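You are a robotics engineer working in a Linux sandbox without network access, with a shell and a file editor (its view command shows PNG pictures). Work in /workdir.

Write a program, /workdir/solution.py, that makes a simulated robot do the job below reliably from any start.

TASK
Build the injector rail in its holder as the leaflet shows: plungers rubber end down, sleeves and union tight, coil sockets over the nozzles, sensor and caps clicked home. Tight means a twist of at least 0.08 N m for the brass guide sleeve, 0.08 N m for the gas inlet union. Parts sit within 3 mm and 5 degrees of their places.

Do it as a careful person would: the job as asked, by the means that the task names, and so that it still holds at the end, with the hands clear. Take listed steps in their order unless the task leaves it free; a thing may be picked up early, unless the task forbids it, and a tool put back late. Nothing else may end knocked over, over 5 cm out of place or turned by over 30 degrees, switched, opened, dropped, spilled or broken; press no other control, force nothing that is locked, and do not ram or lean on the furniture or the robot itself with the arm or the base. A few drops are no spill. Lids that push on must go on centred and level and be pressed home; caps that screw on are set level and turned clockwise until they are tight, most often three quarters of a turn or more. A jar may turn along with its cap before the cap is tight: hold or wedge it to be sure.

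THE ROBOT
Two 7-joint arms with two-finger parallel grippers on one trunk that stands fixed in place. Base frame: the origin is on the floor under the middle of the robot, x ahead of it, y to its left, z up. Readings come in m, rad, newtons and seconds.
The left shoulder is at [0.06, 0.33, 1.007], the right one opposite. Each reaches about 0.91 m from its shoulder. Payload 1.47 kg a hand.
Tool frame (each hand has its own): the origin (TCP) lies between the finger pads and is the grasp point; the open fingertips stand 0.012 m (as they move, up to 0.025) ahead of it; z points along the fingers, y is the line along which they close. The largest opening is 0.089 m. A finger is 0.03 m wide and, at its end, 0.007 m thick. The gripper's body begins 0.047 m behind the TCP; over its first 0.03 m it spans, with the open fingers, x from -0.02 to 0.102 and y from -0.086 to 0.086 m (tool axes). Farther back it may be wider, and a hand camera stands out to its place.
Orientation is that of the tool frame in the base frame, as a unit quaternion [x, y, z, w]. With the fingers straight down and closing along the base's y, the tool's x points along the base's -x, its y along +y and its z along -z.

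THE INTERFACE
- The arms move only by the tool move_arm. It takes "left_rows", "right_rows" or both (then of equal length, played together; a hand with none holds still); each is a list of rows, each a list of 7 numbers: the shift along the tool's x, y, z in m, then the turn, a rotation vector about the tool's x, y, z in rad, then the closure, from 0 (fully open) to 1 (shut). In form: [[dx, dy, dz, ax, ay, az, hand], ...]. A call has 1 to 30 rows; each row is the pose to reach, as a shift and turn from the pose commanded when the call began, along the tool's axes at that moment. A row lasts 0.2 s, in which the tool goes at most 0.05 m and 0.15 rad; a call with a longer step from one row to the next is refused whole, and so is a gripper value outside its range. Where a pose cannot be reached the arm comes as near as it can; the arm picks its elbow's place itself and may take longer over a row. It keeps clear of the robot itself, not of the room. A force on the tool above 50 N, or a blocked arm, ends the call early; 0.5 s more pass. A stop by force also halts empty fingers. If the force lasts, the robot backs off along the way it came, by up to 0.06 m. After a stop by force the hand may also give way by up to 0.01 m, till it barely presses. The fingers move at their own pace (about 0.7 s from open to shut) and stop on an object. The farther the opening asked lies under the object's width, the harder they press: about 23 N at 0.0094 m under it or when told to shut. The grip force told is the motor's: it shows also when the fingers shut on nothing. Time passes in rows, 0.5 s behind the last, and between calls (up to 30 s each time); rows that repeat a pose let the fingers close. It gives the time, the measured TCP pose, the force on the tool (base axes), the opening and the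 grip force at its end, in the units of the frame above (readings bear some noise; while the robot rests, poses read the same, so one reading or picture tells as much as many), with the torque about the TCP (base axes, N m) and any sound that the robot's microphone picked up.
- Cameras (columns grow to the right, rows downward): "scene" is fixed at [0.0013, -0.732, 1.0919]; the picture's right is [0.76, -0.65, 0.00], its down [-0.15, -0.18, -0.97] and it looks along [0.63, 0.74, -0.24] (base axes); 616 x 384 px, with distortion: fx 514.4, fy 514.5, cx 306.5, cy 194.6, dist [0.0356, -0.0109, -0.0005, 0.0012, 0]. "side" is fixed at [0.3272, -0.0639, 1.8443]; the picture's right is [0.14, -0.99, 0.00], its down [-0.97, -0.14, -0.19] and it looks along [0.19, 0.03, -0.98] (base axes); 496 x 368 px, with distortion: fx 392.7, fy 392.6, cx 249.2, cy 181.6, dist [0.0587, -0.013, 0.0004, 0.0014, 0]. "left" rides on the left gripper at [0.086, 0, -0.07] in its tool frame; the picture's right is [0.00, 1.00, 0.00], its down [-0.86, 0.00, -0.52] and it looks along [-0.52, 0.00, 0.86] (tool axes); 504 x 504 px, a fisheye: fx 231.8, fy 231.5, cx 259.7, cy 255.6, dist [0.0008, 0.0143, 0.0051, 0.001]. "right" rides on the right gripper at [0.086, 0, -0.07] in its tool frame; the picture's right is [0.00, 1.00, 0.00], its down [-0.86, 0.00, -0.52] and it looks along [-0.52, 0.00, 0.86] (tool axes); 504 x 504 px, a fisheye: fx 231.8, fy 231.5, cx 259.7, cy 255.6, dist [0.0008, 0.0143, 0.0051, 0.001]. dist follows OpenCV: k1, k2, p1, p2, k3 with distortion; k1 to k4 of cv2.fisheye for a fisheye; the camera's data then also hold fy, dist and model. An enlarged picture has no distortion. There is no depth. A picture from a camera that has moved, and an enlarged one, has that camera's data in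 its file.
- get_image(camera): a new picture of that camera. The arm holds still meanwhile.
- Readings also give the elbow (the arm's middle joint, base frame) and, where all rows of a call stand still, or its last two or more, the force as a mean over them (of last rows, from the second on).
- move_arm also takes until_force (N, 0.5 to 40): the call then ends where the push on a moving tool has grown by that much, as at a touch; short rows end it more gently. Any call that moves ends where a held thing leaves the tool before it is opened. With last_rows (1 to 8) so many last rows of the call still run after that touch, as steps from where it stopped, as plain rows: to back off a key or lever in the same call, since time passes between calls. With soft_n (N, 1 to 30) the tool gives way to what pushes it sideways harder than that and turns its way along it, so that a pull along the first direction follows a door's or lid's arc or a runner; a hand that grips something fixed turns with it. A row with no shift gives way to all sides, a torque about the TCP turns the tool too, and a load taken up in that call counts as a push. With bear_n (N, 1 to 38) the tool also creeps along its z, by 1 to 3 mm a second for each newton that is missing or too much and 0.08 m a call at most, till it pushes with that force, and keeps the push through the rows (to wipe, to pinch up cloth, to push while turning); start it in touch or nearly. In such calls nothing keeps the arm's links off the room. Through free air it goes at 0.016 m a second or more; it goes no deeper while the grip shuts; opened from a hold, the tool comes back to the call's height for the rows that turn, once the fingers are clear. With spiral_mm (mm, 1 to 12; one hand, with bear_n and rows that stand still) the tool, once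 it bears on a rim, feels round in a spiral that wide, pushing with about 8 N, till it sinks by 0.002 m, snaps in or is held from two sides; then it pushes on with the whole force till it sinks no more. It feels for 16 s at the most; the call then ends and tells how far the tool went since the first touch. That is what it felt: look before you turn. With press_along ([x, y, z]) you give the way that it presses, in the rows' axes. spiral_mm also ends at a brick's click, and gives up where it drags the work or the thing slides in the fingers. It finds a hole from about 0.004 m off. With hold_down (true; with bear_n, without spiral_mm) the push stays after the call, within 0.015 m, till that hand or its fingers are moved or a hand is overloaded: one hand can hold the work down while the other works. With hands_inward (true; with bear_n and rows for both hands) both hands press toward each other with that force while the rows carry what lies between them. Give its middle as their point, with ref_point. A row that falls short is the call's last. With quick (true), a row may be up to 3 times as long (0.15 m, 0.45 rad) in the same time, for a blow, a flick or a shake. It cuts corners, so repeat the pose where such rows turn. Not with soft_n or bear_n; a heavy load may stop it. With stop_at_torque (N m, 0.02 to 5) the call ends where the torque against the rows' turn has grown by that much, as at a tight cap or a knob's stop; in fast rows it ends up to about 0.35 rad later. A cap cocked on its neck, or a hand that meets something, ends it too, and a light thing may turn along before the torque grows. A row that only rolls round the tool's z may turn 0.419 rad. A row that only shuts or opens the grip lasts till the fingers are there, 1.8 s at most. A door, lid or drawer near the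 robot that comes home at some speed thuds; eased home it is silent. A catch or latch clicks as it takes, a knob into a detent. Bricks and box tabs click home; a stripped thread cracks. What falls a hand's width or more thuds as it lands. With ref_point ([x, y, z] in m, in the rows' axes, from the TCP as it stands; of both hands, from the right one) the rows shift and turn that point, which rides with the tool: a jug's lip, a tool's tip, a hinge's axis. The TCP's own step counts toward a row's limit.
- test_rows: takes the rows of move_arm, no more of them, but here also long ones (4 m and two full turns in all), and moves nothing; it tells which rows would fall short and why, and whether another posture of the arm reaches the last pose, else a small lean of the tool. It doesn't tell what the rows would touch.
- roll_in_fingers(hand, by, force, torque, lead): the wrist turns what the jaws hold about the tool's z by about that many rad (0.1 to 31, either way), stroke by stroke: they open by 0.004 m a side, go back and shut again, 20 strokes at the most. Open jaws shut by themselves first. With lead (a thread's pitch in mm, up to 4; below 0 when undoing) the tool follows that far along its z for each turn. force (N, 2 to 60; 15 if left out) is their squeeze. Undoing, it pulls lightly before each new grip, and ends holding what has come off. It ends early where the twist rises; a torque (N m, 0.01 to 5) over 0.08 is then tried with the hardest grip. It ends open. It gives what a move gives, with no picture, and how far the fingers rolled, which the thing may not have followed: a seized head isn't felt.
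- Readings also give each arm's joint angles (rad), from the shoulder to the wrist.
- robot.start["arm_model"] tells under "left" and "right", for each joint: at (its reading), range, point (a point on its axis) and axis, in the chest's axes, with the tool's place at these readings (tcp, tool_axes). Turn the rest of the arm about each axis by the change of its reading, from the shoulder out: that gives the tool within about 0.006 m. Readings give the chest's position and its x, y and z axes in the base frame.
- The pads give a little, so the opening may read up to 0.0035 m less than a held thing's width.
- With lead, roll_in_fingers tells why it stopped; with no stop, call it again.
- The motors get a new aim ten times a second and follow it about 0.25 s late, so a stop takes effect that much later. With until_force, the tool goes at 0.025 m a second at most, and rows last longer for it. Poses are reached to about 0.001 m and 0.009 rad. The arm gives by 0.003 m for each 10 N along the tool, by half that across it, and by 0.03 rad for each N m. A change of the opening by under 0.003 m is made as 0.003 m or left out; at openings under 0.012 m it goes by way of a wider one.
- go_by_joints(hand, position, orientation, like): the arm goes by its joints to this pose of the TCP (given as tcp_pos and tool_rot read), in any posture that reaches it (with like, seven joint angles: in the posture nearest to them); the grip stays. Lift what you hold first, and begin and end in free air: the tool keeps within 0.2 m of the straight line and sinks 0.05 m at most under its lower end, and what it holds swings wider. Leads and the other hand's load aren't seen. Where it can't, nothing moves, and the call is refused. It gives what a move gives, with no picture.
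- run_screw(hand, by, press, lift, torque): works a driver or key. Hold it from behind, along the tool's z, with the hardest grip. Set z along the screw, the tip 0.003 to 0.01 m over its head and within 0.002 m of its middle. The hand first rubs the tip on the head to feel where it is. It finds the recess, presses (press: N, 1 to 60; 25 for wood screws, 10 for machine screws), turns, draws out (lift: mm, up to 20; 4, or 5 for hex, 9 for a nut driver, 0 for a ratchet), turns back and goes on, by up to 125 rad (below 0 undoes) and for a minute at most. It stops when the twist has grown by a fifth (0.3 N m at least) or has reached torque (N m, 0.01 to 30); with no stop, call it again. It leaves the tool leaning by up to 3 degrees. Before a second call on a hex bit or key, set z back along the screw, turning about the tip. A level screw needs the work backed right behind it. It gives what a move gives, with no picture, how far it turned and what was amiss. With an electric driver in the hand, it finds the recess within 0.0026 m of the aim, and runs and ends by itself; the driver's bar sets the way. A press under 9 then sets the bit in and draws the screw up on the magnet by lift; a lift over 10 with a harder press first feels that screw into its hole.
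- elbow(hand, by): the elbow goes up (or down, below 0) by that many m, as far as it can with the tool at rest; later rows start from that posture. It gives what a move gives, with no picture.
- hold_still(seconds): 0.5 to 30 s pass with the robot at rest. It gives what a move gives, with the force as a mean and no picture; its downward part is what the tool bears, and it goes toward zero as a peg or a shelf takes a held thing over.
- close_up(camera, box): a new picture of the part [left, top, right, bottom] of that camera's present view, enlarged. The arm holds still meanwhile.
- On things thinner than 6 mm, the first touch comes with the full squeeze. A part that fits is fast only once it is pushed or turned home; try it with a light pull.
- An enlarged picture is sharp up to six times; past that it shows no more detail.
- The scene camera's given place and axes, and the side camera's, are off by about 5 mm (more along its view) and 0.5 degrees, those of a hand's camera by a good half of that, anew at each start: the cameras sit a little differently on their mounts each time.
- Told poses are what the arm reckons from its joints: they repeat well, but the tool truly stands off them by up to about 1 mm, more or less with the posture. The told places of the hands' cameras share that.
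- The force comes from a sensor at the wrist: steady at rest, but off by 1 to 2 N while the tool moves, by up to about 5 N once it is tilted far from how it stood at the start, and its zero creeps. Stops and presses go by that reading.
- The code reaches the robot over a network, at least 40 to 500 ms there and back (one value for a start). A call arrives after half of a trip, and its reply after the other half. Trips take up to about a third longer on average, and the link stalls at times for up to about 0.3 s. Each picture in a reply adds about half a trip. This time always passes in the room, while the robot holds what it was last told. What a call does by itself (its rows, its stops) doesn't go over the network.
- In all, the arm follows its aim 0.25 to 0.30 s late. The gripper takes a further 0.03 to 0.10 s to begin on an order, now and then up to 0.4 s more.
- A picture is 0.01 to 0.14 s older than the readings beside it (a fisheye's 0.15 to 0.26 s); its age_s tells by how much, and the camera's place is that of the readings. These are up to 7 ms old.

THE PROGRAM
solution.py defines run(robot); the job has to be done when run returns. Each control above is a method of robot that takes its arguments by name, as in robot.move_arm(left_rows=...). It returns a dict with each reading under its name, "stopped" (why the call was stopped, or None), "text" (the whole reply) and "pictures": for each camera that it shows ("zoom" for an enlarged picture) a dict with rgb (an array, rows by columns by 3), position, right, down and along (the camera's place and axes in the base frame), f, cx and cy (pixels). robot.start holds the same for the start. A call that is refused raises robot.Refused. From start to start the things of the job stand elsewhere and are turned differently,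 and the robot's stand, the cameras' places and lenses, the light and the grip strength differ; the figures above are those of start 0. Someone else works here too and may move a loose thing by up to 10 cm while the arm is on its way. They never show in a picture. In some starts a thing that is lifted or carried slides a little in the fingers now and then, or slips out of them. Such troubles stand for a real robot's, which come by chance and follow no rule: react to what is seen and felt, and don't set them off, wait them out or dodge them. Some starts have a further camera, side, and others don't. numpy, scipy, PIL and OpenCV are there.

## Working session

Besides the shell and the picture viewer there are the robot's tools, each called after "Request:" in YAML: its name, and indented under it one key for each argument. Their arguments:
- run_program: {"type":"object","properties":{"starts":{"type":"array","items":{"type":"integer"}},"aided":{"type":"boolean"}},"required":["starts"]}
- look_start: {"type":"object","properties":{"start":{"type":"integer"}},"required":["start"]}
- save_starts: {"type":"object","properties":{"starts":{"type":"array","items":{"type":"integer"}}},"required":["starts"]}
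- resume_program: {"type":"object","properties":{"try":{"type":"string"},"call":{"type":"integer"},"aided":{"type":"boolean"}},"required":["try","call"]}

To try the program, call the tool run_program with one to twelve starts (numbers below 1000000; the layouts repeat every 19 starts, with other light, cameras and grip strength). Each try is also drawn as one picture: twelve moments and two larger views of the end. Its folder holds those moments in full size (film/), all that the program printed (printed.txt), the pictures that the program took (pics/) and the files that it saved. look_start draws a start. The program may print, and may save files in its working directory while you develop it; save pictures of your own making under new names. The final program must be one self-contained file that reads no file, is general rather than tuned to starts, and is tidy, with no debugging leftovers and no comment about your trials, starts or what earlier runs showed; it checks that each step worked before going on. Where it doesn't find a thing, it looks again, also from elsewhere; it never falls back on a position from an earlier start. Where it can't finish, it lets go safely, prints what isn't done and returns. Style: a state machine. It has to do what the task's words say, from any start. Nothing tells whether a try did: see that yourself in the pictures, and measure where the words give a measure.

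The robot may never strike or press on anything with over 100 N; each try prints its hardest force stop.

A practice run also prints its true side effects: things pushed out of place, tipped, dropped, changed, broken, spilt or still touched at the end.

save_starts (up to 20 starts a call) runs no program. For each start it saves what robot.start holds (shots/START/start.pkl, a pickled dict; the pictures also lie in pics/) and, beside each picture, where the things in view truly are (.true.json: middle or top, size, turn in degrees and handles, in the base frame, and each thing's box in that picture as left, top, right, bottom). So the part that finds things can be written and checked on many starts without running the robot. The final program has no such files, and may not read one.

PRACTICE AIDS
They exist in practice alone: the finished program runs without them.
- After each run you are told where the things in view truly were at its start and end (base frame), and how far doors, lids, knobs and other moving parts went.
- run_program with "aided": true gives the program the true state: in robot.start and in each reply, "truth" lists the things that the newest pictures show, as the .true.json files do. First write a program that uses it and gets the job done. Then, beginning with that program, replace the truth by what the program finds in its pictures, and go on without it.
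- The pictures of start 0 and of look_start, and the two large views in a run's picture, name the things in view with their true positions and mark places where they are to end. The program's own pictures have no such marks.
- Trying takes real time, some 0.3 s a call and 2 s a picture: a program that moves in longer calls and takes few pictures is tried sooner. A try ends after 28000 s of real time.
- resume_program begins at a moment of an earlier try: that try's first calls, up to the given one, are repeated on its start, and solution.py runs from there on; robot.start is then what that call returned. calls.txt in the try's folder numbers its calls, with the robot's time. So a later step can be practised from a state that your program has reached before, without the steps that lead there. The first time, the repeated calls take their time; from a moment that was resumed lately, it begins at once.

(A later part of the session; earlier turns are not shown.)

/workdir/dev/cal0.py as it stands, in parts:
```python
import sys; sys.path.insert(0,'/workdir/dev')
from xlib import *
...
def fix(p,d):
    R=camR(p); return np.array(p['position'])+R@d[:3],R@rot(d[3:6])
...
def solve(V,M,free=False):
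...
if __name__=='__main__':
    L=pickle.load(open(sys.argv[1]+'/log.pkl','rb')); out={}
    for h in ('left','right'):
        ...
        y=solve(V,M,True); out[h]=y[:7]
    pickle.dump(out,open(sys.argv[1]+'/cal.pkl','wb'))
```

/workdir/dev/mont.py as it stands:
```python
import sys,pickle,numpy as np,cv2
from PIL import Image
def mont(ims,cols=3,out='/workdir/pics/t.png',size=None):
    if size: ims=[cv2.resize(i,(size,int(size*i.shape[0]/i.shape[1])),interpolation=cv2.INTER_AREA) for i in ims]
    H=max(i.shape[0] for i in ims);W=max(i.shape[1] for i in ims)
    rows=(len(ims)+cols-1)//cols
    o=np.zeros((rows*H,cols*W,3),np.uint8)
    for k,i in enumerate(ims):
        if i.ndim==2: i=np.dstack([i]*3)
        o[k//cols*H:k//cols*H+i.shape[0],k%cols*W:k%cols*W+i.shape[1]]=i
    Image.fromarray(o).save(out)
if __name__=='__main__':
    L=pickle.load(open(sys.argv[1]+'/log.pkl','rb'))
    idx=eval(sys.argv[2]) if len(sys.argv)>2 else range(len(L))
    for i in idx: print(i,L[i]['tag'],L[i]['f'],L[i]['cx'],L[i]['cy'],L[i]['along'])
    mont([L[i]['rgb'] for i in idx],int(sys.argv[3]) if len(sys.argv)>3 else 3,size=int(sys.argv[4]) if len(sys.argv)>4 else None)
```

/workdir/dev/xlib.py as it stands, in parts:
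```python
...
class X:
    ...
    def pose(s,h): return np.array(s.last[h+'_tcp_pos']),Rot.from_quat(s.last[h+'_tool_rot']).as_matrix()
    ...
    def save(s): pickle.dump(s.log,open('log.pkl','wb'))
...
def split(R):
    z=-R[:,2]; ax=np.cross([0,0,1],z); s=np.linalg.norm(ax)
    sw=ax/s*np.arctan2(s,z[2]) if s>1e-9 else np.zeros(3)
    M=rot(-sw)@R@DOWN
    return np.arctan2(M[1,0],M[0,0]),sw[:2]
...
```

```bash
mkdir -p /workdir/src; cd /workdir; cat > src/a_geometry.py <<'E'
"""Builds the four-cylinder injector rail in its holder, step by step as the leaflet shows.

The hand cameras are calibrated against the bench, every thing is found by colour and then measured by
fitting its edges, and a state machine takes each part from where it rests to its seat.
Lengths are in m, except in the drawings of the shapes, which are in mm.
"""
import cv2
import numpy as np
from scipy.optimize import least_squares
from scipy.spatial.transform import Rotation

MM = 0.001
EX, EY, UP = np.eye(3)
HANDS = ("left", "right")


# ---------------------------------------------------------------- poses

def turn(vector):
    return Rotation.from_rotvec(vector).as_matrix()


def turn_vector(matrix):
    return Rotation.from_matrix(matrix).as_rotvec()


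def unit(vector):
    return vector / np.maximum(np.linalg.norm(vector, axis=-1, keepdims=True), 1e-12)


def level(angle):
    """The level direction at this angle from the base's x."""
    return np.array([np.cos(angle), np.sin(angle), 0.0])


def heading(vector):
    return float(np.arctan2(vector[1], vector[0]))


def angle_between(a, b):
    return float(np.arccos(np.clip(unit(a) @ unit(b), -1, 1)))


def shortest_turn(a, b):
    """The smallest rotation that takes direction a to direction b."""
    return turn(unit(np.cross(a, b)) * angle_between(a, b))


class Pose:
    """A place p with axes R."""

    def __init__(self, p=(0, 0, 0), R=None):
        self.p = np.array(p, float)
        self.R = np.eye(3) if R is None else np.array(R, float)

    def __matmul__(self, other):
        return Pose(self.p + self.R @ other.p, self.R @ other.R)

    def inverse(self):
        return Pose(-self.R.T @ self.p, self.R.T)

    def to_world(self, points):
        return np.asarray(points) @ self.R.T + self.p

    def to_local(self, points):
        return (np.asarray(points) - self.p) @ self.R

    def shifted(self, shift):
        return Pose(self.p + shift, self.R)

    def turned(self, matrix, about):
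        return Pose(about + matrix @ (self.p - about), matrix @ self.R)

    @property
    def axis(self):
        return self.R[:, 2]


# ---------------------------------------------------------------- shapes

class Solid:
    """A convex solid between two matching rings of corners. Of a smooth one's sides only the outline shows."""

    def __init__(self, low, high, smooth=False):
        self.low, self.high, self.smooth = np.array(low, float) * MM, np.array(high, float) * MM, smooth
        self.corners = np.vstack([self.low, self.high])
        middle = self.corners.mean(0)
        sides = np.cross(np.roll(self.low, -1, 0) - self.low, self.high - self.low)
        ends = [np.cross(ring[1] - ring[0], ring[2] - ring[1]) for ring in (self.low, self.high)]
        normals = unit(np.vstack([sides, *ends]))
        anchors = np.vstack([self.low, self.low[0], self.high[0]])
        self.normals = normals * np.sign(((anchors - middle) * normals).sum(1))[:, None]
        self.offsets = (self.normals * anchors).sum(1)

    def edges(self):
        """Each edge as its two ends, the normals of its two faces and whether it is sharp."""
        count = len(self.low)
        for i in range(count):
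            after, side = (i + 1) % count, self.normals[i]
            yield self.low[i], self.low[after], side, self.normals[count], True
            yield self.high[i], self.high[after], side, self.normals[count + 1], True
            yield self.low[i], self.high[i], side, self.normals[i - 1], not self.smooth


def ring(radius, z, x=0.0, y=0.0, corners=24):
    angles = np.arange(corners) * 2 * np.pi / corners
    return np.c_[x + radius * np.cos(angles), y + radius * np.sin(angles), np.full(corners, z)]


def lathe(*profile, x=0.0):
    """A turned body from its (radius, z) profile."""
    return [Solid(ring(r0 * 1.006, z0, x), ring(r1 * 1.006, z1, x), True)
            for (r0, z0), (r1, z1) in zip(profile, profile[1:]) if z1 > z0]


def hexagon(across, z0, z1, x=0.0):
    radius = across / np.sqrt(3)
    return Solid(ring(radius, z0, x, corners=6), ring(radius, z1, x, corners=6))


def box(x0, x1, y0, y1, z0, z1):
    outline = [(x0, y0), (x1, y0), (x1, y1), (x0, y1)]
    return Solid([(*corner, z0) for corner in outline], [(*corner, z1) for corner in outline])


class Shape:
    """Convex solids, and the rims (radius, x, z, which way they face) of holes along z."""

    def __init__(self, solids, rims=(), spacing=1.5 * MM):
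        self.solids = solids
        edges = [edge for solid in solids for edge in solid.edges()]
        for radius, x, z, facing in rims:
            rim = ring(radius * 1.006, z, x) * MM
            edges += [(a, b, facing * UP, facing * UP, True) for a, b in zip(rim, np.roll(rim, -1, 0))]
        samples = []
        for a, b, first, second, sharp in edges:
            length = np.linalg.norm(b - a)
            count = max(1, round(length / spacing))
            samples += [[*(a + (b - a) * (i + 0.5) / count), *unit(b - a), *first, *second, sharp, length / count]
                        for i in range(count)]
        samples = np.array(samples)
        self.points, self.tangents = samples[:, :3], samples[:, 3:6]
        self.faces = samples[:, 6:9], samples[:, 9:12]
        self.sharp, self.lengths = samples[:, 12] > 0, samples[:, 13]
        self.normals = np.vstack([solid.normals for solid in solids]).astype(np.float32)
        self.offsets = np.concatenate([solid.offsets for solid in solids]).astype(np.float32)
        self.firsts = np.cumsum([0] + [len(solid.offsets) for solid in solids[:-1]])
        self.corners = np.vstack([solid.corners for solid in solids])
        self.middle = (self.corners.min(0) + self.corners.max(0)) / 2
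        self.radius = np.linalg.norm(self.corners - self.middle, axis=1).max()

    def hides(self, points, eye, grow=-0.12 * MM):
        """Which of these points the shape covers, seen from the eye (all in its own frame)."""
        near = points.astype(np.float32) @ self.normals.T - self.offsets - np.float32(grow)
        far = eye.astype(np.float32) @ self.normals.T - self.offsets - np.float32(grow)
        with np.errstate(divide="ignore", invalid="ignore"):
            crossing = near / (near - far)
        enter = np.where(near > 0, np.where(far > 0, 2, crossing), 0)
        leave = np.where((near <= 0) & (far > 0), crossing, 1)
        return (np.maximum.reduceat(enter, self.firsts, 1) < np.minimum.reduceat(leave, self.firsts, 1)).any(1)

    def edges_seen(self, eye):
        """The indices of the edge points that show from the eye."""
        sight = eye - self.points
        first, second = ((normals * sight).sum(1) > 0 for normals in self.faces)
        index = np.flatnonzero((first != second) | (first & self.sharp))
        return index[~self.hides(self.points[index], eye)]

    def distance(self, points):
        """How far points of its own frame are from the shape, at least; below zero inside."""
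        beyond = points.astype(np.float32) @ self.normals.T - self.offsets
        return np.maximum.reduceat(beyond, self.firsts, 1).min(1)
E
cat > dev/meas.py <<'E'
import sys; sys.path.insert(0,'/workdir/dev')
exec(open('/workdir/src/a_geometry.py').read())
import pickle, time
from mont import mont
np.set_printoptions(precision=2,suppress=True,linewidth=160)
from cal0 import fix
class V:
    def __init__(s,p,d):
        c,R=fix(p,d); s.pose=Pose(c,R); s.f=p['f']; s.c=np.array([p['cx'],p['cy']]); s.rgb=p['rgb']; s.raw=p
        s.im=cv2.GaussianBlur(np.sqrt(p['rgb'].astype(np.float32)+4),(0,0),0.8)
    def proj(s,P):
        q=s.pose.to_local(P); return q[...,:2]/q[...,2:]*s.f+s.c
def load(run,tag,hand=None):
    L=pickle.load(open(run+'/log.pkl','rb')); C=pickle.load(open(run+'/cal.pkl','rb'))
    return [V(p,C[p['hand']][:6]) for p in L if p['tag'] in tag and hand in (None,p['hand'])]
def draw(views,shape,pose,scale=2):
    out=[]
    for v in views:
        ps=pose(v) if callable(pose) else pose
        im=cv2.resize((255*(v.rgb/255.)**0.7).astype(np.uint8),None,fx=scale,fy=scale,interpolation=cv2.INTER_CUBIC)
        i=shape.edges_seen(ps.to_local(v.pose.p))
        for u in (v.proj(ps.to_world(shape.points[i]))+0.5)*scale-0.5: cv2.circle(im,tuple(np.round(u*4).astype(int)),4,(255,0,255),-1,cv2.LINE_AA,2)
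        out.append(im)
    return out
def fit(views,make,x0,free,ranges=(25,15,8,5,3,3,3),perview=0.25):
    """make(dict)->(shape,pose); free: names"""
    x=dict(x0); n=len(views); off=np.zeros((n,2))
    for rg in ranges:
        sh,ps=make(x); alt=[]
        for k in free:
            y=dict(x); y[k]+=1e-5; alt.append(make(y))
        rows=[];res=[];W=[]
        for vi,v in enumerate(views):
            i=sh.edges_seen(ps.to_local(v.pose.p)); P=ps.to_world(sh.points[i]); u=v.proj(P)
            ok=(u>rg+2).all(1)&(u<502-rg).all(1); i=i[ok];P=P[ok];u=u[ok]
            if not len(i): continue
            t=unit(v.proj(P+1e-4*sh.tangents[i]@ps.R.T)-u); nn=np.c_[-t[:,1],t[:,0]]
            s=np.arange(-rg-1,rg+1.01,0.25); u0=u+off[vi]
            pr=sum(cv2.remap(v.im,*(np.moveaxis(u0[:,None]+k*t[:,None]+s[None,:,None]*nn[:,None],2,0).astype(np.float32)),cv2.INTER_CUBIC) for k in(-1,0,1))/3
            g=np.linalg.norm(pr[:,8:]-pr[:,:-8],axis=2); s=s[4:-4]
            pk=np.zeros_like(g); pk[:,1:-1]=np.where((g[:,1:-1]>=g[:,:-2])&(g[:,1:-1]>=g[:,2:]),g[:,1:-1],0)
            b=np.argmax(np.minimum(pk,1.5)*np.exp(-(s/rg)**2*1.5),1); r=s[b]+(nn*off[vi]).sum(1); w=np.clip((pk[np.arange(len(b)),b]-0.25)/0.6,0,1)*sh.lengths[i]/0.0015
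            J=np.zeros((len(i),len(free)+2*n))
            for a,(s2,p2) in enumerate(alt):
                if len(s2.points)==len(sh.points): J[:,a]=((v.proj(p2.to_world(s2.points[i]))-u)*nn).sum(1)/1e-5
            J[:,len(free)+2*vi:len(free)+2*vi+2]=nn
            rows.append(J);res.append(r);W.append(w)
        J=np.vstack(rows);r=np.concatenate(res);W=np.concatenate(W); d=np.r_[np.zeros(len(free)),off.ravel()]
        pxmm=views[0].f/190
        for _ in range(10):
            w=W/(1+((r-J@d)/(0.2*rg))**2)
            d=np.linalg.solve(J.T@(J*w[:,None])+np.diag([0.5]*len(free)+[25/(perview*pxmm)**2]*2*n),J.T@(w*r))
        for a,k in enumerate(free): x[k]+=d[a]
        off=d[len(free):].reshape(-1,2)
    print({k:round(float(x[k]),2) for k in free},'med',np.median(np.abs(r-J@d)[W>0.3]).round(2),'off',off.ravel())
    return x
def rest(x): return Pose(np.array([x['X'],x['Y'],x['Z']])*MM,turn(UP*np.radians(x['yaw']))@turn(EY*np.radians(x.get('tilt',0)))@turn(UP*np.radians(x.get('spin',0))))
E
cat > dev/m1.py <<'E'
exec(open('/workdir/dev/meas.py').read())
run='runs/008_start0'; ims=[]
def go(tag,make,x,pf,df,show=(1,2),hand=None,rg=(40,30,20,12,8)):
    vs=load(run,tag,hand); mk=lambda x:(make(x),rest(x))
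    x=fit(vs,mk,x,pf,rg); x=fit(vs,mk,x,pf+df,(12,8,6,4,3,3,3))
    ims.extend(draw([vs[i] for i in show],*mk(x),scale=1)); return x
go(['coil'],lambda x:Shape([box(-x['a'],x['a'],-x['b'],x['c'],x['h']-1.5,x['h']),box(-x['a'],x['a'],x['c']-1.5,x['c'],0,x['h']-1.5),box(-x['w'],x['w'],-x['d'],x['e'],1.5,x['h']-1.5),box(-x['s'],x['s'],-x['t'],-x['d'],x['u'],x['v'])],[(x['r'],0,x['h'],1)]),
   dict(X=533,Y=230,Z=741.5,yaw=92,a=12.5,b=13,c=15,h=30.5,w=14,d=14.5,e=13.5,s=8,t=27,u=16,v=26,r=8.5),['X','Y','yaw'],'Z a b c w d s t u v r'.split())
go(['plunger'],lambda x:Shape(lathe((x['r'],1.5),(x['r'],36-x['c']),(x['q'],36))),dict(X=583,Y=321,Z=741.5,yaw=0,r=6,c=1,q=5),['X','Y'],'Z r c q'.split())
go(['cap'],lambda x:Shape(lathe((x['r'],0),(x['r'],12-x['c']),(x['q'],12))),dict(X=456,Y=183,Z=741.5,yaw=0,r=9.8,c=1.2,q=8.5),['X','Y'],'Z r c q'.split())
go(['sleeve'],lambda x:Shape(lathe((x['r0'],0),(x['r0'],x['z1']))+[hexagon(x['af'],x['z1'],x['z2'])]+lathe((x['r1'],x['z2']),(x['r1'],x['z3']-1),(x['r1']-1,x['z3']),(x['r2'],x['z3']),(x['r2'],x['L']-1),(x['r2']-1,x['L'])),[(x['b'],0,0,-1)]),
   dict(X=506,Y=-232.4,Z=752.6,yaw=3,tilt=96,spin=30,r0=8.7,z1=6,af=22,z2=14,r1=8,z3=45,r2=5,L=52,b=6.5),['X','Y','yaw','Z'],'tilt spin r0 z1 af z2 r1 z3 r2 L b'.split(),show=(2,3))
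mont(ims,4)
E
python3 dev/m1.py
```

```text
{'X': 532.37, 'Y': 229.8, 'yaw': 90.98} med 1.78 off [ 0.005   1.9968 -0.0863 -1.2248  0.3338  0.7121  1.4453  0.7217]
{'X': 532.36, 'Y': 229.37, 'yaw': 91.57, 'Z': 741.34, 'a': 11.85, 'b': 12.85, 'c': 15.57, 'w': 13.54, 'd': 15.06, 's': 7.9, 't': 26.87, 'u': 16.96, 'v': 26.43, 'r': 8.15} med 0.48 off [ 0.0357  1.4922  0.2605 -0.7529 -0.332  -0.2889  0.8493  1.0774]
{'X': 581.64, 'Y': 320.42} med 0.69 off [-1.1021  0.8202  0.2763 -0.3522 -0.1221  1.3324  1.2722  0.7406]
{'X': 581.69, 'Y': 320.35, 'Z': 742.06, 'r': 5.9, 'c': 1.39, 'q': 5.11} med 0.44 off [-0.586   0.4417  0.512  -0.4253 -0.0943  0.6314  0.7639  0.0729]
{'X': 454.73, 'Y': 182.36} med 0.76 off [-1.2093  1.834   0.9705 -0.2049  1.06   -0.9376  0.434   0.6552]
{'X': 454.69, 'Y': 182.35, 'Z': 741.69, 'r': 9.79, 'c': 1.58, 'q': 8.36} med 0.74 off [-0.7048  0.9697  0.5918  0.1324  0.5922 -0.5845  0.2126  0.486 ]
{'X': 506.7, 'Y': -233.11, 'yaw': 2.24, 'Z': 752.05} med 1.72 off [ 0.3164 -0.0938 -0.3307 -0.651   1.6812 -0.5064  0.3811  1.1333]
{'X': 506.41, 'Y': -233.28, 'yaw': 2.74, 'Z': 750.64, 'tilt': 92.01, 'spin': 34.62, 'r0': 8.38, 'z1': 6.3, 'af': 20.62, 'z2': 14.41, 'r1': 7.99, 'z3': 45.82, 'r2': 4.57, 'L': 52.66, 'b': 6.46} med 0.74 off [ 0.3993  0.0178  0.1125 -0.1016 -0.2958  0.0819  0.3816 -0.008 ]
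```

View /workdir/pics/t.png

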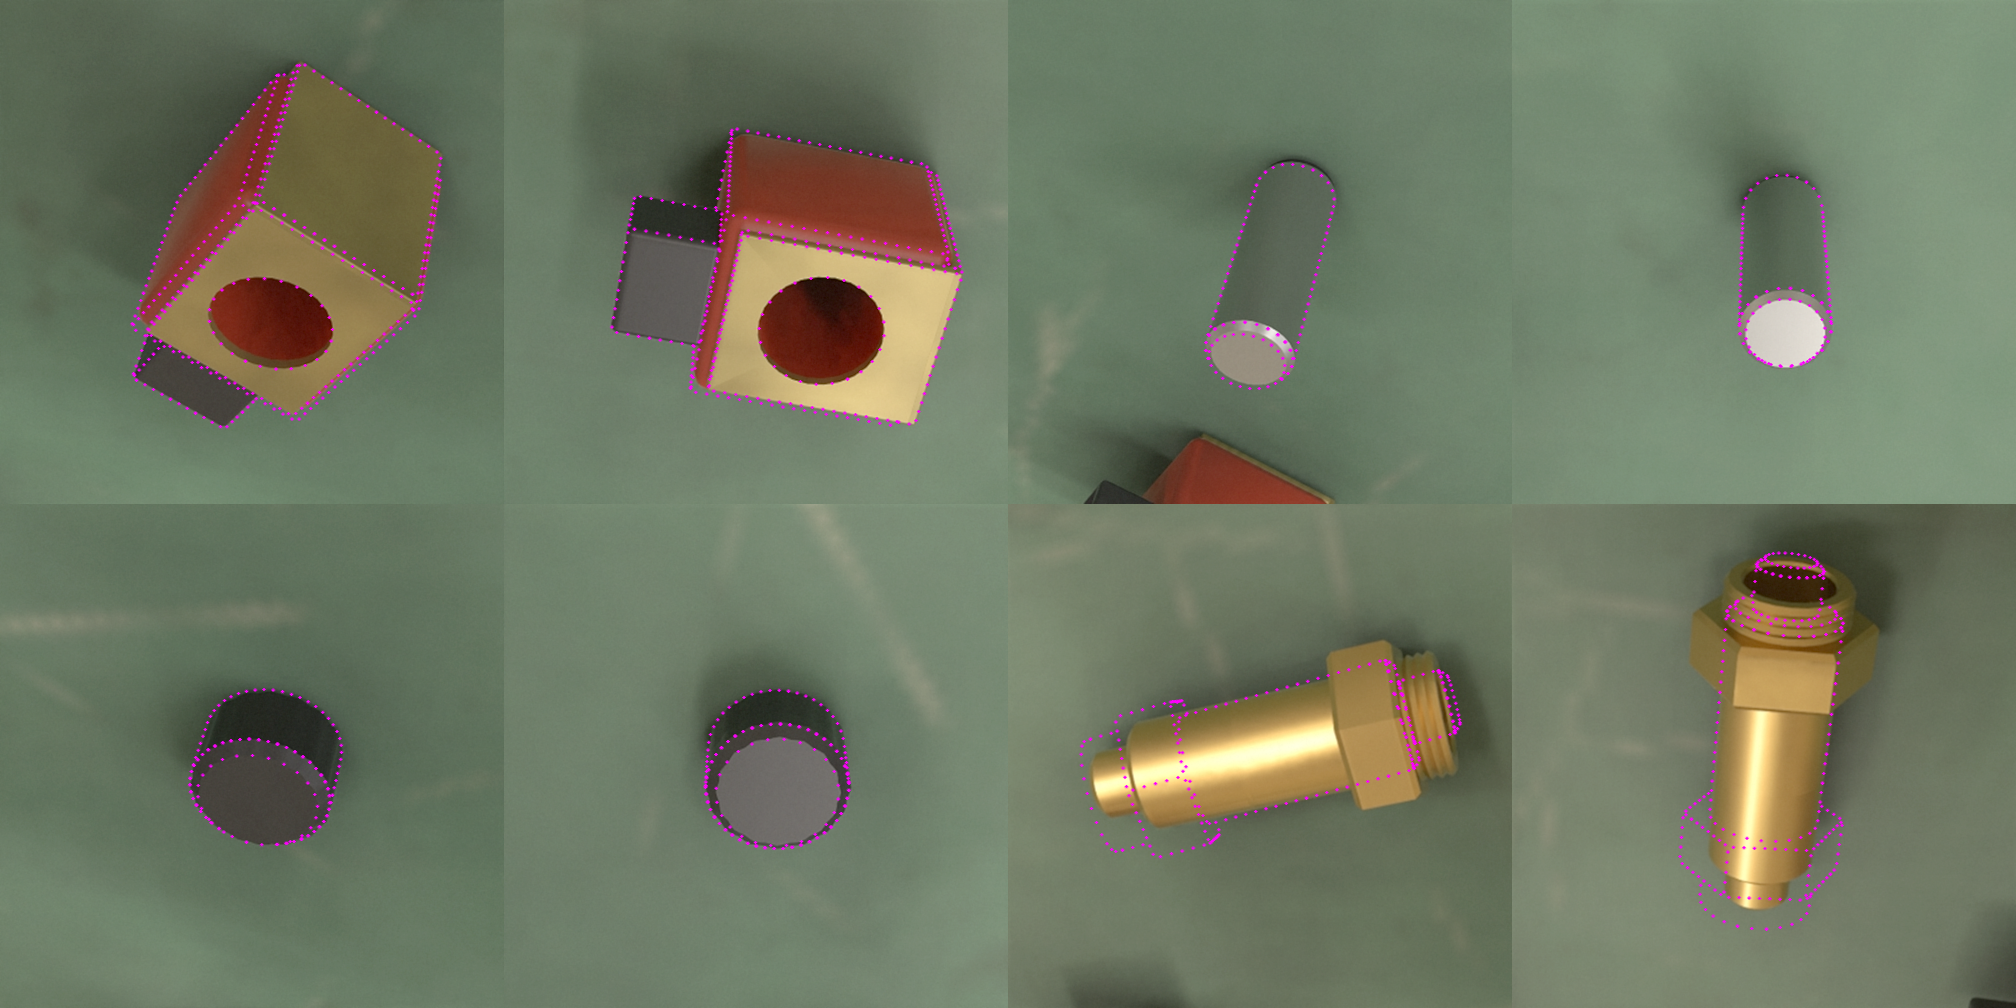

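```bash
cd /workdir; cat >> dev/meas.py <<'E'
def hit(v,px,z):
    r=v.pose.R@np.r_[(np.array(px)-v.c)/v.f,1]; return (v.pose.p+r*(z*MM-v.pose.p[2])/r[2])/MM
E
cat > dev/m2.py <<'E'
exec(open('/workdir/dev/m1.py').read().split("go(['coil']")[0])
go(['sleeve'],lambda x:Shape(lathe((x['r0']-0.8,0),(x['r0'],0.8),(x['r0'],x['z1']))+[hexagon(x['af'],x['z1'],x['z2'])]+lathe((x['r1'],x['z2']),(x['r1'],x['z3']-1),(x['r1']-1,x['z3']),(x['r2'],x['z3']),(x['r2'],x['L']-1),(x['r2']-1,x['L'])),[(x['b'],0,0,-1)]),
   dict(X=558,Y=-230.4,Z=752.6,yaw=183,tilt=96,spin=30,r0=8.7,z1=6,af=22,z2=14,r1=8,z3=45,r2=5,L=52,b=6.5),['X','Y','yaw','Z'],'tilt spin r0 z1 af z2 r1 z3 r2 L b'.split(),show=(2,3))
v=load(run,['union'])[2]; a=hit(v,(15*1.26,250*1.26),751);b=hit(v,(255*1.26,205*1.26),747); print(a,b,np.linalg.norm(a-b))
go(['union'],lambda x:Shape(lathe((x['r0']-0.8,0),(x['r0'],0.8),(x['r0'],x['z1']))+[hexagon(x['af'],x['z1'],x['z2'])]+lathe((x['r1'],x['z2']),(x['r1'],x['z3']),(x['r2'],x['z3']),(x['r3'],x['z4']),(x['r2'],x['z4']),(x['r3'],x['z5']),(x['r2'],x['z5']),(x['r3'],x['L']))),
   dict(X=a[0],Y=a[1],Z=752,yaw=np.degrees(heading(b-a)),tilt=98,spin=30,r0=7.7,z1=6,af=20,z2=15,r1=5.5,z3=20,r2=6.5,r3=5.5,z4=26,z5=32,L=39),['X','Y','yaw','Z'],'tilt spin r0 z1 af z2 r1 z3 r2 r3 z4 z5 L'.split(),show=(1,2))
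v=load(run,['sensor'])[3]; a=hit(v,(252*1.26,315*1.26),752);b=hit(v,(73*1.26,257*1.26),750); print(a,b,np.linalg.norm(a-b))
go(['sensor'],lambda x:Shape(lathe((x['r0']-0.8,0),(x['r0'],0.8),(x['r0'],x['z1']),(x['r1'],x['z1']),(x['r1'],x['z2']-x['c']),(x['r1']-x['c'],x['z2']),(x['r2'],x['z2']),(x['r2'],x['L']))),
   dict(X=a[0],Y=a[1],Z=750.5,yaw=np.degrees(heading(b-a)),tilt=90,r0=5.5,z1=10,r1=9,z2=23,c=1,r2=6.5,L=34),['X','Y','yaw','Z'],'tilt r0 z1 r1 z2 c r2 L'.split(),show=(2,3))
mont(ims,3)
E
python3 dev/m2.py
```

```text
{'X': 557.55, 'Y': -230.53, 'yaw': 183.05, 'Z': 752.85} med 0.62 off [-0.7786  0.174   2.0774 -0.5223 -0.2392 -0.7119  1.856   0.7929]
{'X': 557.44, 'Y': -230.58, 'yaw': 182.94, 'Z': 752.65, 'tilt': 95.63, 'spin': 29.97, 'r0': 8.94, 'z1': 5.76, 'af': 21.99, 'z2': 13.91, 'r1': 7.98, 'z3': 44.9, 'r2': 4.99, 'L': 51.88, 'b': 6.6} med 0.46 off [-0.8324  0.0187  1.7479 -0.478   0.0683 -0.5499  1.5988  0.578 ]
[ 728.6854 -172.3026  751.    ] [ 773.4204 -171.971   747.    ] 44.91472145304009
{'X': 727.51, 'Y': -169.89, 'yaw': -1.9, 'Z': 755.56} med 1.66 off [ 0.0673  1.6769  1.0575 -1.2286 -0.3684  0.3234]
{'X': 727.18, 'Y': -169.71, 'yaw': -2.22, 'Z': 755.79, 'tilt': 98.8, 'spin': 29.74, 'r0': 7.67, 'z1': 6.32, 'af': 20.19, 'z2': 16.38, 'r1': 8.0, 'z3': 19.62, 'r2': 6.7, 'r3': 5.69, 'z4': 26.24, 'z5': 32.63, 'L': 39.14} med 0.63 off [-0.1586  0.2932  0.3977 -0.3592  0.038   0.2718]
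[638.0974 420.5817 752.    ] [653.8801 451.5766 750.    ] 34.83934967757283
{'X': 638.2, 'Y': 421.04, 'yaw': 60.65, 'Z': 752.84} med 2.53 off [ 0.3393  1.2763  0.5226 -0.6092  0.1093 -0.2796  0.6993 -0.2977]
{'X': 638.14, 'Y': 421.21, 'yaw': 60.44, 'Z': 751.83, 'tilt': 90.0, 'r0': 6.01, 'z1': 9.72, 'r1': 9.96, 'z2': 23.63, 'c': 1.3, 'r2': 6.98, 'L': 34.43} med 0.58 off [-0.5848  1.2999  0.6806 -0.3514 -0.2681 -0.4722  0.83    1.1332]
```

View /workdir/pics/t.png

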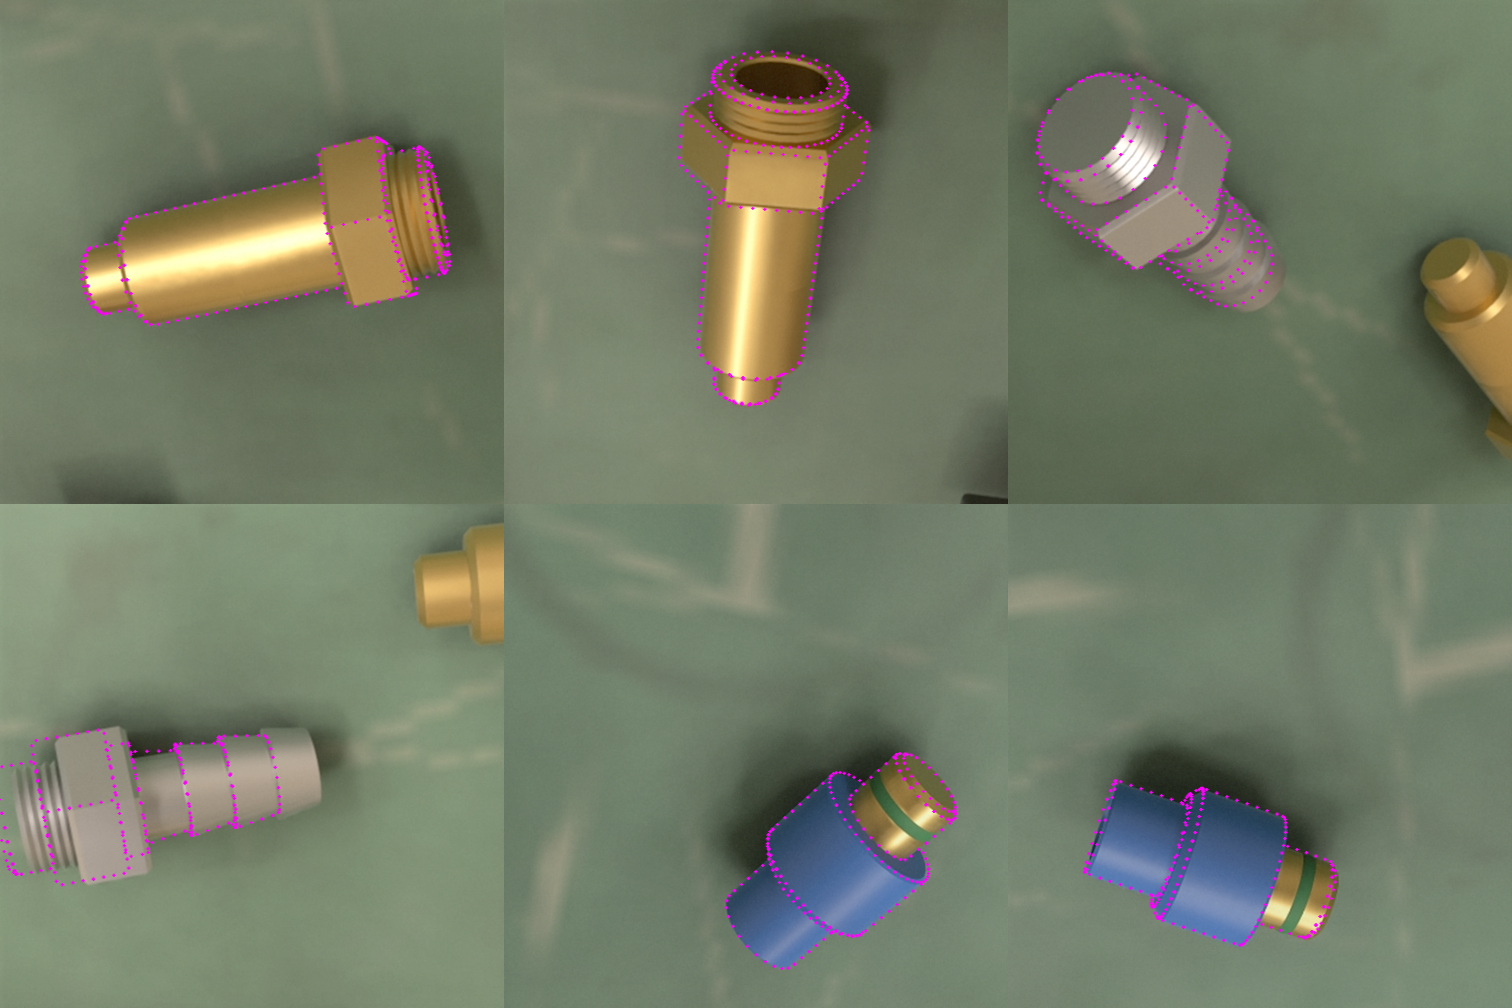

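```bash
cd /workdir; cat >> dev/meas.py <<'E'
def ortho(v,pose,x0,x1,y0,y1,z,res,grid=10):
    X,Y=np.meshgrid(np.arange(x0,x1,res),np.arange(y1,y0,-res)); P=pose.to_world(np.dstack([X,Y,np.full_like(X,z)])*MM)
    u=v.proj(P).astype(np.float32); im=(255*(cv2.remap(v.rgb,u[...,0],u[...,1],cv2.INTER_CUBIC)/255.)**0.7).astype(np.uint8)
    for x in range(int(np.ceil(x0/grid))*grid,int(x1),grid):
        c=int((x-x0)/res); cv2.line(im,(c,0),(c,8),(255,255,0)); im[::6,c]=(255,255,0); cv2.putText(im,str(x),(c+1,20),0,0.33,(255,255,0))
    for y in range(int(np.ceil(y0/grid))*grid,int(y1),grid):
        c=min(int((y1-y)/res),len(im)-1); im[c,::6]=(255,255,0); cv2.putText(im,str(y),(1,c-1),0,0.33,(255,255,0))
    return im
E
cat > dev/m3.py <<'E'
exec(open('/workdir/dev/m1.py').read().split("go(['coil']")[0])
go(['union'],lambda x:Shape(lathe((x['r0']-0.8,0),(x['r0'],0.8),(x['r0'],x['z1']))+[hexagon(x['af'],x['z1'],x['z2'])]+lathe((x['r1'],x['z2']),(x['r1'],x['z3']),(x['r2'],x['z3']),(x['r3'],x['z4']),(x['r2'],x['z4']),(x['r3'],x['z5']),(x['r2'],x['z5']),(x['r3'],x['L']))),
   dict(X=731,Y=-171,Z=752.5,yaw=-1,tilt=98,spin=30,r0=8,z1=7,af=20,z2=17,r1=6,z3=22,r2=7,r3=6,z4=29,z5=36,L=43),['X','Y','yaw','Z'],'tilt spin r0 z1 af z2 r1 z3 r2 r3 z4 z5 L'.split(),show=(1,2),rg=(20,12,8))
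top=np.hstack(ims)
R=load(run,['rail']); rail=Pose([0.556,-0.151,0.74],turn(UP*np.radians(10)))@Pose([0,0.0095,0])
a=ortho(R[2],rail,-126,126,-40,22,30,0.25)
H=load(run,['hl']); hol=Pose([0.682,0.03,0.7415],turn(UP*np.radians(-90)))
b=np.hstack([ortho(H[0],hol,-160,-76,-40,40,8,0.1667)[:,:504],ortho(H[3],hol,-160,-76,-40,40,22,0.1667)[:,:504]])
B=load(run,['block']); bl=Pose([0.752,0.306,0.7415],turn(UP*np.radians(-93)))
c=ortho(B[1],bl,-120,132,-30,30,22,0.25)
from PIL import Image
Image.fromarray(np.vstack([top[80:],a[:,:1008],b,c[:,:1008]])).save('pics/t.png')
E
python3 dev/m3.py
```

```text
{'X': 730.46, 'Y': -171.54, 'yaw': -1.14, 'Z': 751.05} med 2.02 off [ 0.5079  0.0458  0.7595 -1.7015  0.7078  1.9287]
{'X': 730.67, 'Y': -171.56, 'yaw': -0.58, 'Z': 750.73, 'tilt': 96.69, 'spin': 29.99, 'r0': 7.94, 'z1': 6.34, 'af': 21.17, 'z2': 15.79, 'r1': 5.99, 'z3': 22.62, 'r2': 6.98, 'r3': 5.78, 'z4': 29.34, 'z5': 35.75, 'L': 41.86} med 0.57 off [ 0.2787  0.7699  0.5209 -0.4406 -0.4963  0.154 ]
```

View /workdir/pics/t.png

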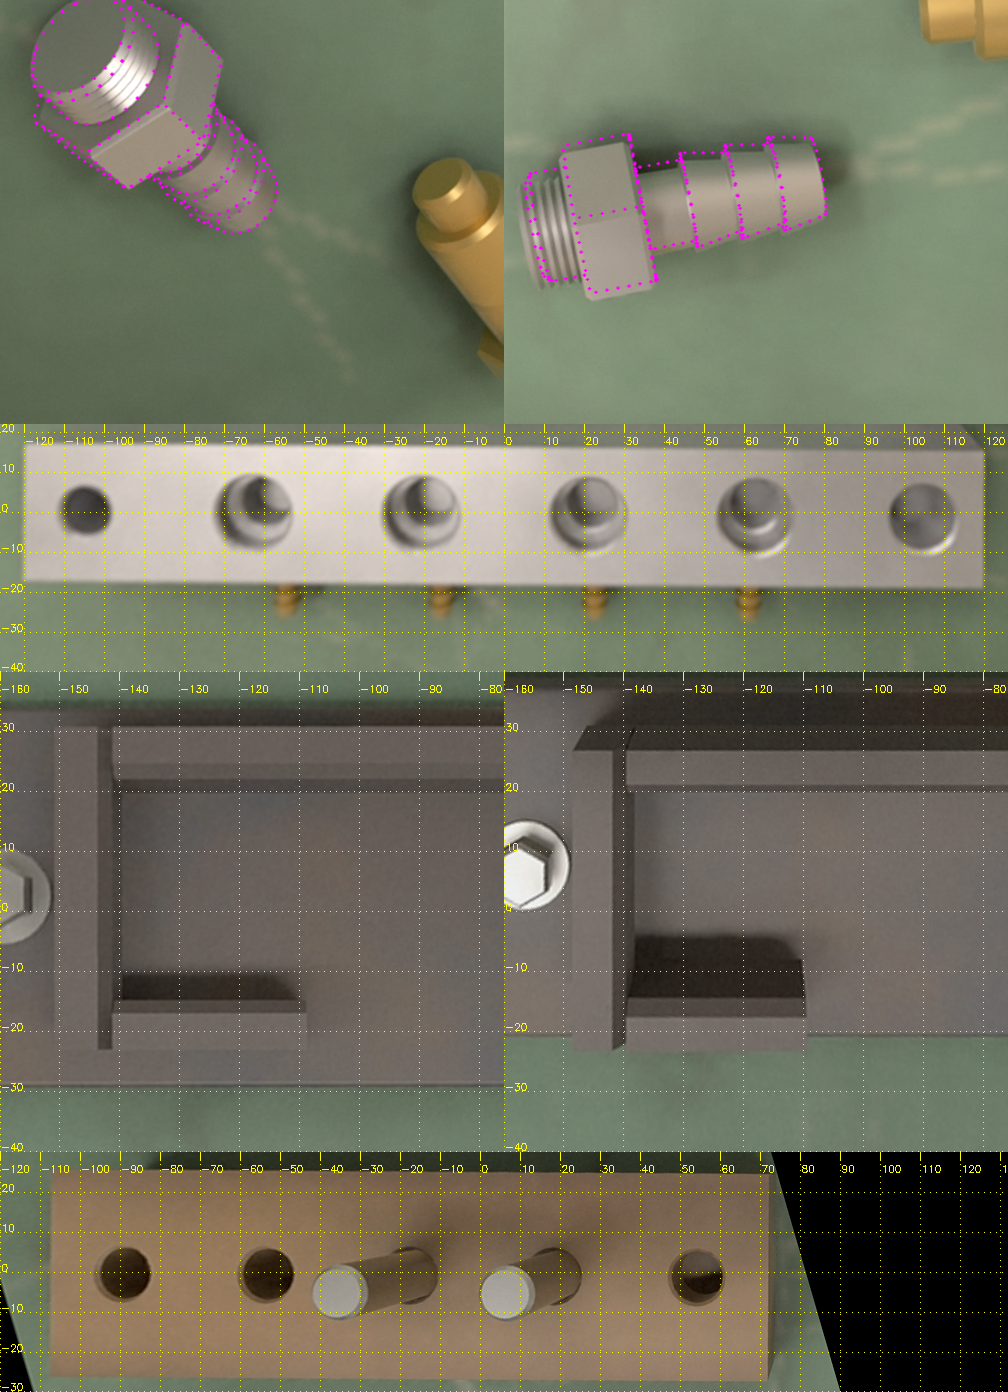

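```bash
cd /workdir; cat > dev/m4.py <<'E'
exec(open('/workdir/dev/m1.py').read().split("go(['coil']")[0])
go(['union'],lambda x:Shape(lathe((x['r0']-0.8,0),(x['r0'],0.8),(x['r0'],x['z1']))+[hexagon(x['af'],x['z1'],x['z2'])]+lathe((x['r1'],x['z2']),(x['r1'],x['z3']),(x['r2'],x['z3']),(x['r3'],x['z4']),(x['r2'],x['z4']),(x['r3'],x['z5']),(x['r2'],x['z5']),(x['r3'],x['L']))),
   dict(X=730.6,Y=-171.5,Z=751,yaw=-1,tilt=97,spin=30,r0=8,z1=6,af=19,z2=16,r1=6,z3=22.6,r2=7,r3=6,z4=29,z5=36,L=42),['X','Y','yaw','Z'],'tilt spin r0 z1 af z2 r1 z3 r2 r3 z4 z5 L'.split(),show=(0,),rg=(8,6))
go(['rail'],lambda x:Shape([box(-x['l'],x['l'],-x['w'],x['w'],0,30)],[(x['a'],-x['p'],30,1),(x['c'],x['p'],30,1)]+[(x['b'],k*x['q'],30,1) for k in(-1.5,-.5,.5,1.5)],spacing=2*MM),
   dict(X=554.4,Y=-141.6,Z=740,yaw=10,l=120,w=17,a=6.5,b=9.5,c=8.5,p=105,q=42),['X','Y','yaw'],'Z l w a b c p q'.split(),show=(2,),rg=(8,5))
def wallx(x0,x1,yi,yo,z0,z1,c,ch):
    s=np.sign(yo-yi); pr=[(yi,z0),(yo,z0),(yo,z1),(yi+s*c,z1),(yi,z1-ch)]
    return Solid([(x0,y,z) for y,z in pr],[(x1,y,z) for y,z in pr])
def wally(y0,y1,xi,xo,z0,z1,c,ch):
    s=np.sign(xo-xi); pr=[(xi,z0),(xo,z0),(xo,z1),(xi+s*c,z1),(xi,z1-ch)]
    return Solid([(y,y0,z) for y,z in pr],[(y,y1,z) for y,z in pr])
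def holder(x):
    S=[box(-x['l'],x['l'],-x['wf'],x['w'],0,x['t']),wallx(-121,121,x['yi'],x['yo'],x['t'],x['h'],x['c'],x['ch'])]
    for s in(-1,1):
        S+=[wally(-x['yo'],x['yo'],s*121,s*x['xo'],x['t'],x['h'],x['c'],x['ch']),wallx(s*x['xs'],s*121,-x['yi'],-x['yo'],x['t'],x['h'],x['c'],x['ch'])]
        S+=lathe((x['rb'],x['t']),(x['rb'],x['t']+x['hb']),x=s*x['xb'])
    return Shape(S,spacing=2*MM)
x0=dict(X=684,Y=47.5,Z=741.5,yaw=-90,l=150,w=31,wf=31,t=8,yi=18,yo=26,h=22,c=2,ch=2,xo=130,xs=92,rb=7.5,hb=1.5,xb=140)
go(['hl'],holder,x0,['X','Y','yaw'],'l w wf yi yo h c ch xo xs rb hb xb t'.split(),show=(1,2),rg=(15,10,8))
go(['hr'],holder,dict(x0,Z=739.7,Y=47.5),['X','Y','yaw'],'l w wf yi yo h c ch xo xs rb hb xb t'.split(),show=(1,),rg=(15,10,8))
go(['block'],lambda x:Shape([box(-x['l'],x['l'],-x['w'],x['w'],0,x['h'])],[(x['a'],k*36,x['h'],1) for k in range(-2,3)],spacing=2*MM),
   dict(X=752.5,Y=324,Z=741.7,yaw=-93,l=90,w=25,a=6.5,h=22),['X','Y','yaw'],'l w a h'.split(),show=(0,),rg=(10,8,5))
mont(ims,3)
E
python3 dev/m4.py
```

```text
{'X': 730.55, 'Y': -171.38, 'yaw': -0.96, 'Z': 750.95} med 1.28 off [ 0.7924  0.852   0.3739 -0.7824 -0.4915  0.4359]
{'X': 730.7, 'Y': -171.44, 'yaw': -0.46, 'Z': 751.35, 'tilt': 97.22, 'spin': 30.03, 'r0': 7.78, 'z1': 5.77, 'af': 21.05, 'z2': 15.76, 'r1': 5.95, 'z3': 22.54, 'r2': 6.86, 'r3': 5.72, 'z4': 29.07, 'z5': 35.49, 'L': 41.72} med 0.54 off [-0.1631  0.6462  0.6295 -0.5314 -0.1317  0.2301]
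{'X': 554.23, 'Y': -142.23, 'yaw': 9.48} med 0.45 off [-0.083  -0.0706  0.1576 -0.322   0.2373  0.2137  0.1621  0.0157]
{'X': 554.32, 'Y': -142.35, 'yaw': 9.48, 'Z': 739.74, 'l': 120.0, 'w': 17.24, 'a': 6.4, 'b': 9.85, 'c': 8.13, 'p': 104.48, 'q': 41.98} med 0.25 off [ 0.0138 -0.131   0.1444 -0.224   0.1639  0.2923  0.0683 -0.0047]
{'X': 683.06, 'Y': 48.84, 'yaw': -90.36} med 1.11 off [-0.475   0.0372  0.4419 -0.3948  0.0147  0.1973  0.1353 -0.0495]
{'X': 684.17, 'Y': 48.93, 'yaw': -89.98, 'l': 149.97, 'w': 31.43, 'wf': 31.03, 'yi': 17.25, 'yo': 24.95, 'h': 22.05, 'c': 2.01, 'ch': 2.02, 'xo': 129.65, 'xs': 90.77, 'rb': 7.82, 'hb': 1.2, 'xb': 140.62, 't': 8.04} med 0.26 off [-0.8653  0.4341  0.5397 -0.5089 -0.038   0.0196 -0.0006  0.3379]
{'X': 684.11, 'Y': 49.55, 'yaw': -89.78} med 1.12 off [ 0.4664 -0.0762  0.4048 -0.5066 -0.1403  0.2968  0.6593 -0.0302]
{'X': 685.01, 'Y': 49.43, 'yaw': -90.01, 'l': 149.79, 'w': 31.13, 'wf': 31.15, 'yi': 17.32, 'yo': 25.03, 'h': 22.18, 'c': 1.96, 'ch': 2.09, 'xo': 129.66, 'xs': 90.72, 'rb': 7.9, 'hb': 1.12, 'xb': 140.63, 't': 8.27} med 0.27 off [ 0.6058  0.1182  0.0153 -0.5672 -0.0052  0.0686  0.5283  0.1873]
{'X': 751.6, 'Y': 324.22, 'yaw': -93.84} med 1.57 off [ 1.0917 -0.8876 -1.0391 -0.9165]
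{'X': 751.97, 'Y': 324.3, 'yaw': -93.33, 'l': 89.99, 'w': 26.05, 'a': 7.17, 'h': 21.34} med 0.25 off [ 0.6288 -0.1952 -0.2463 -0.469 ]
```

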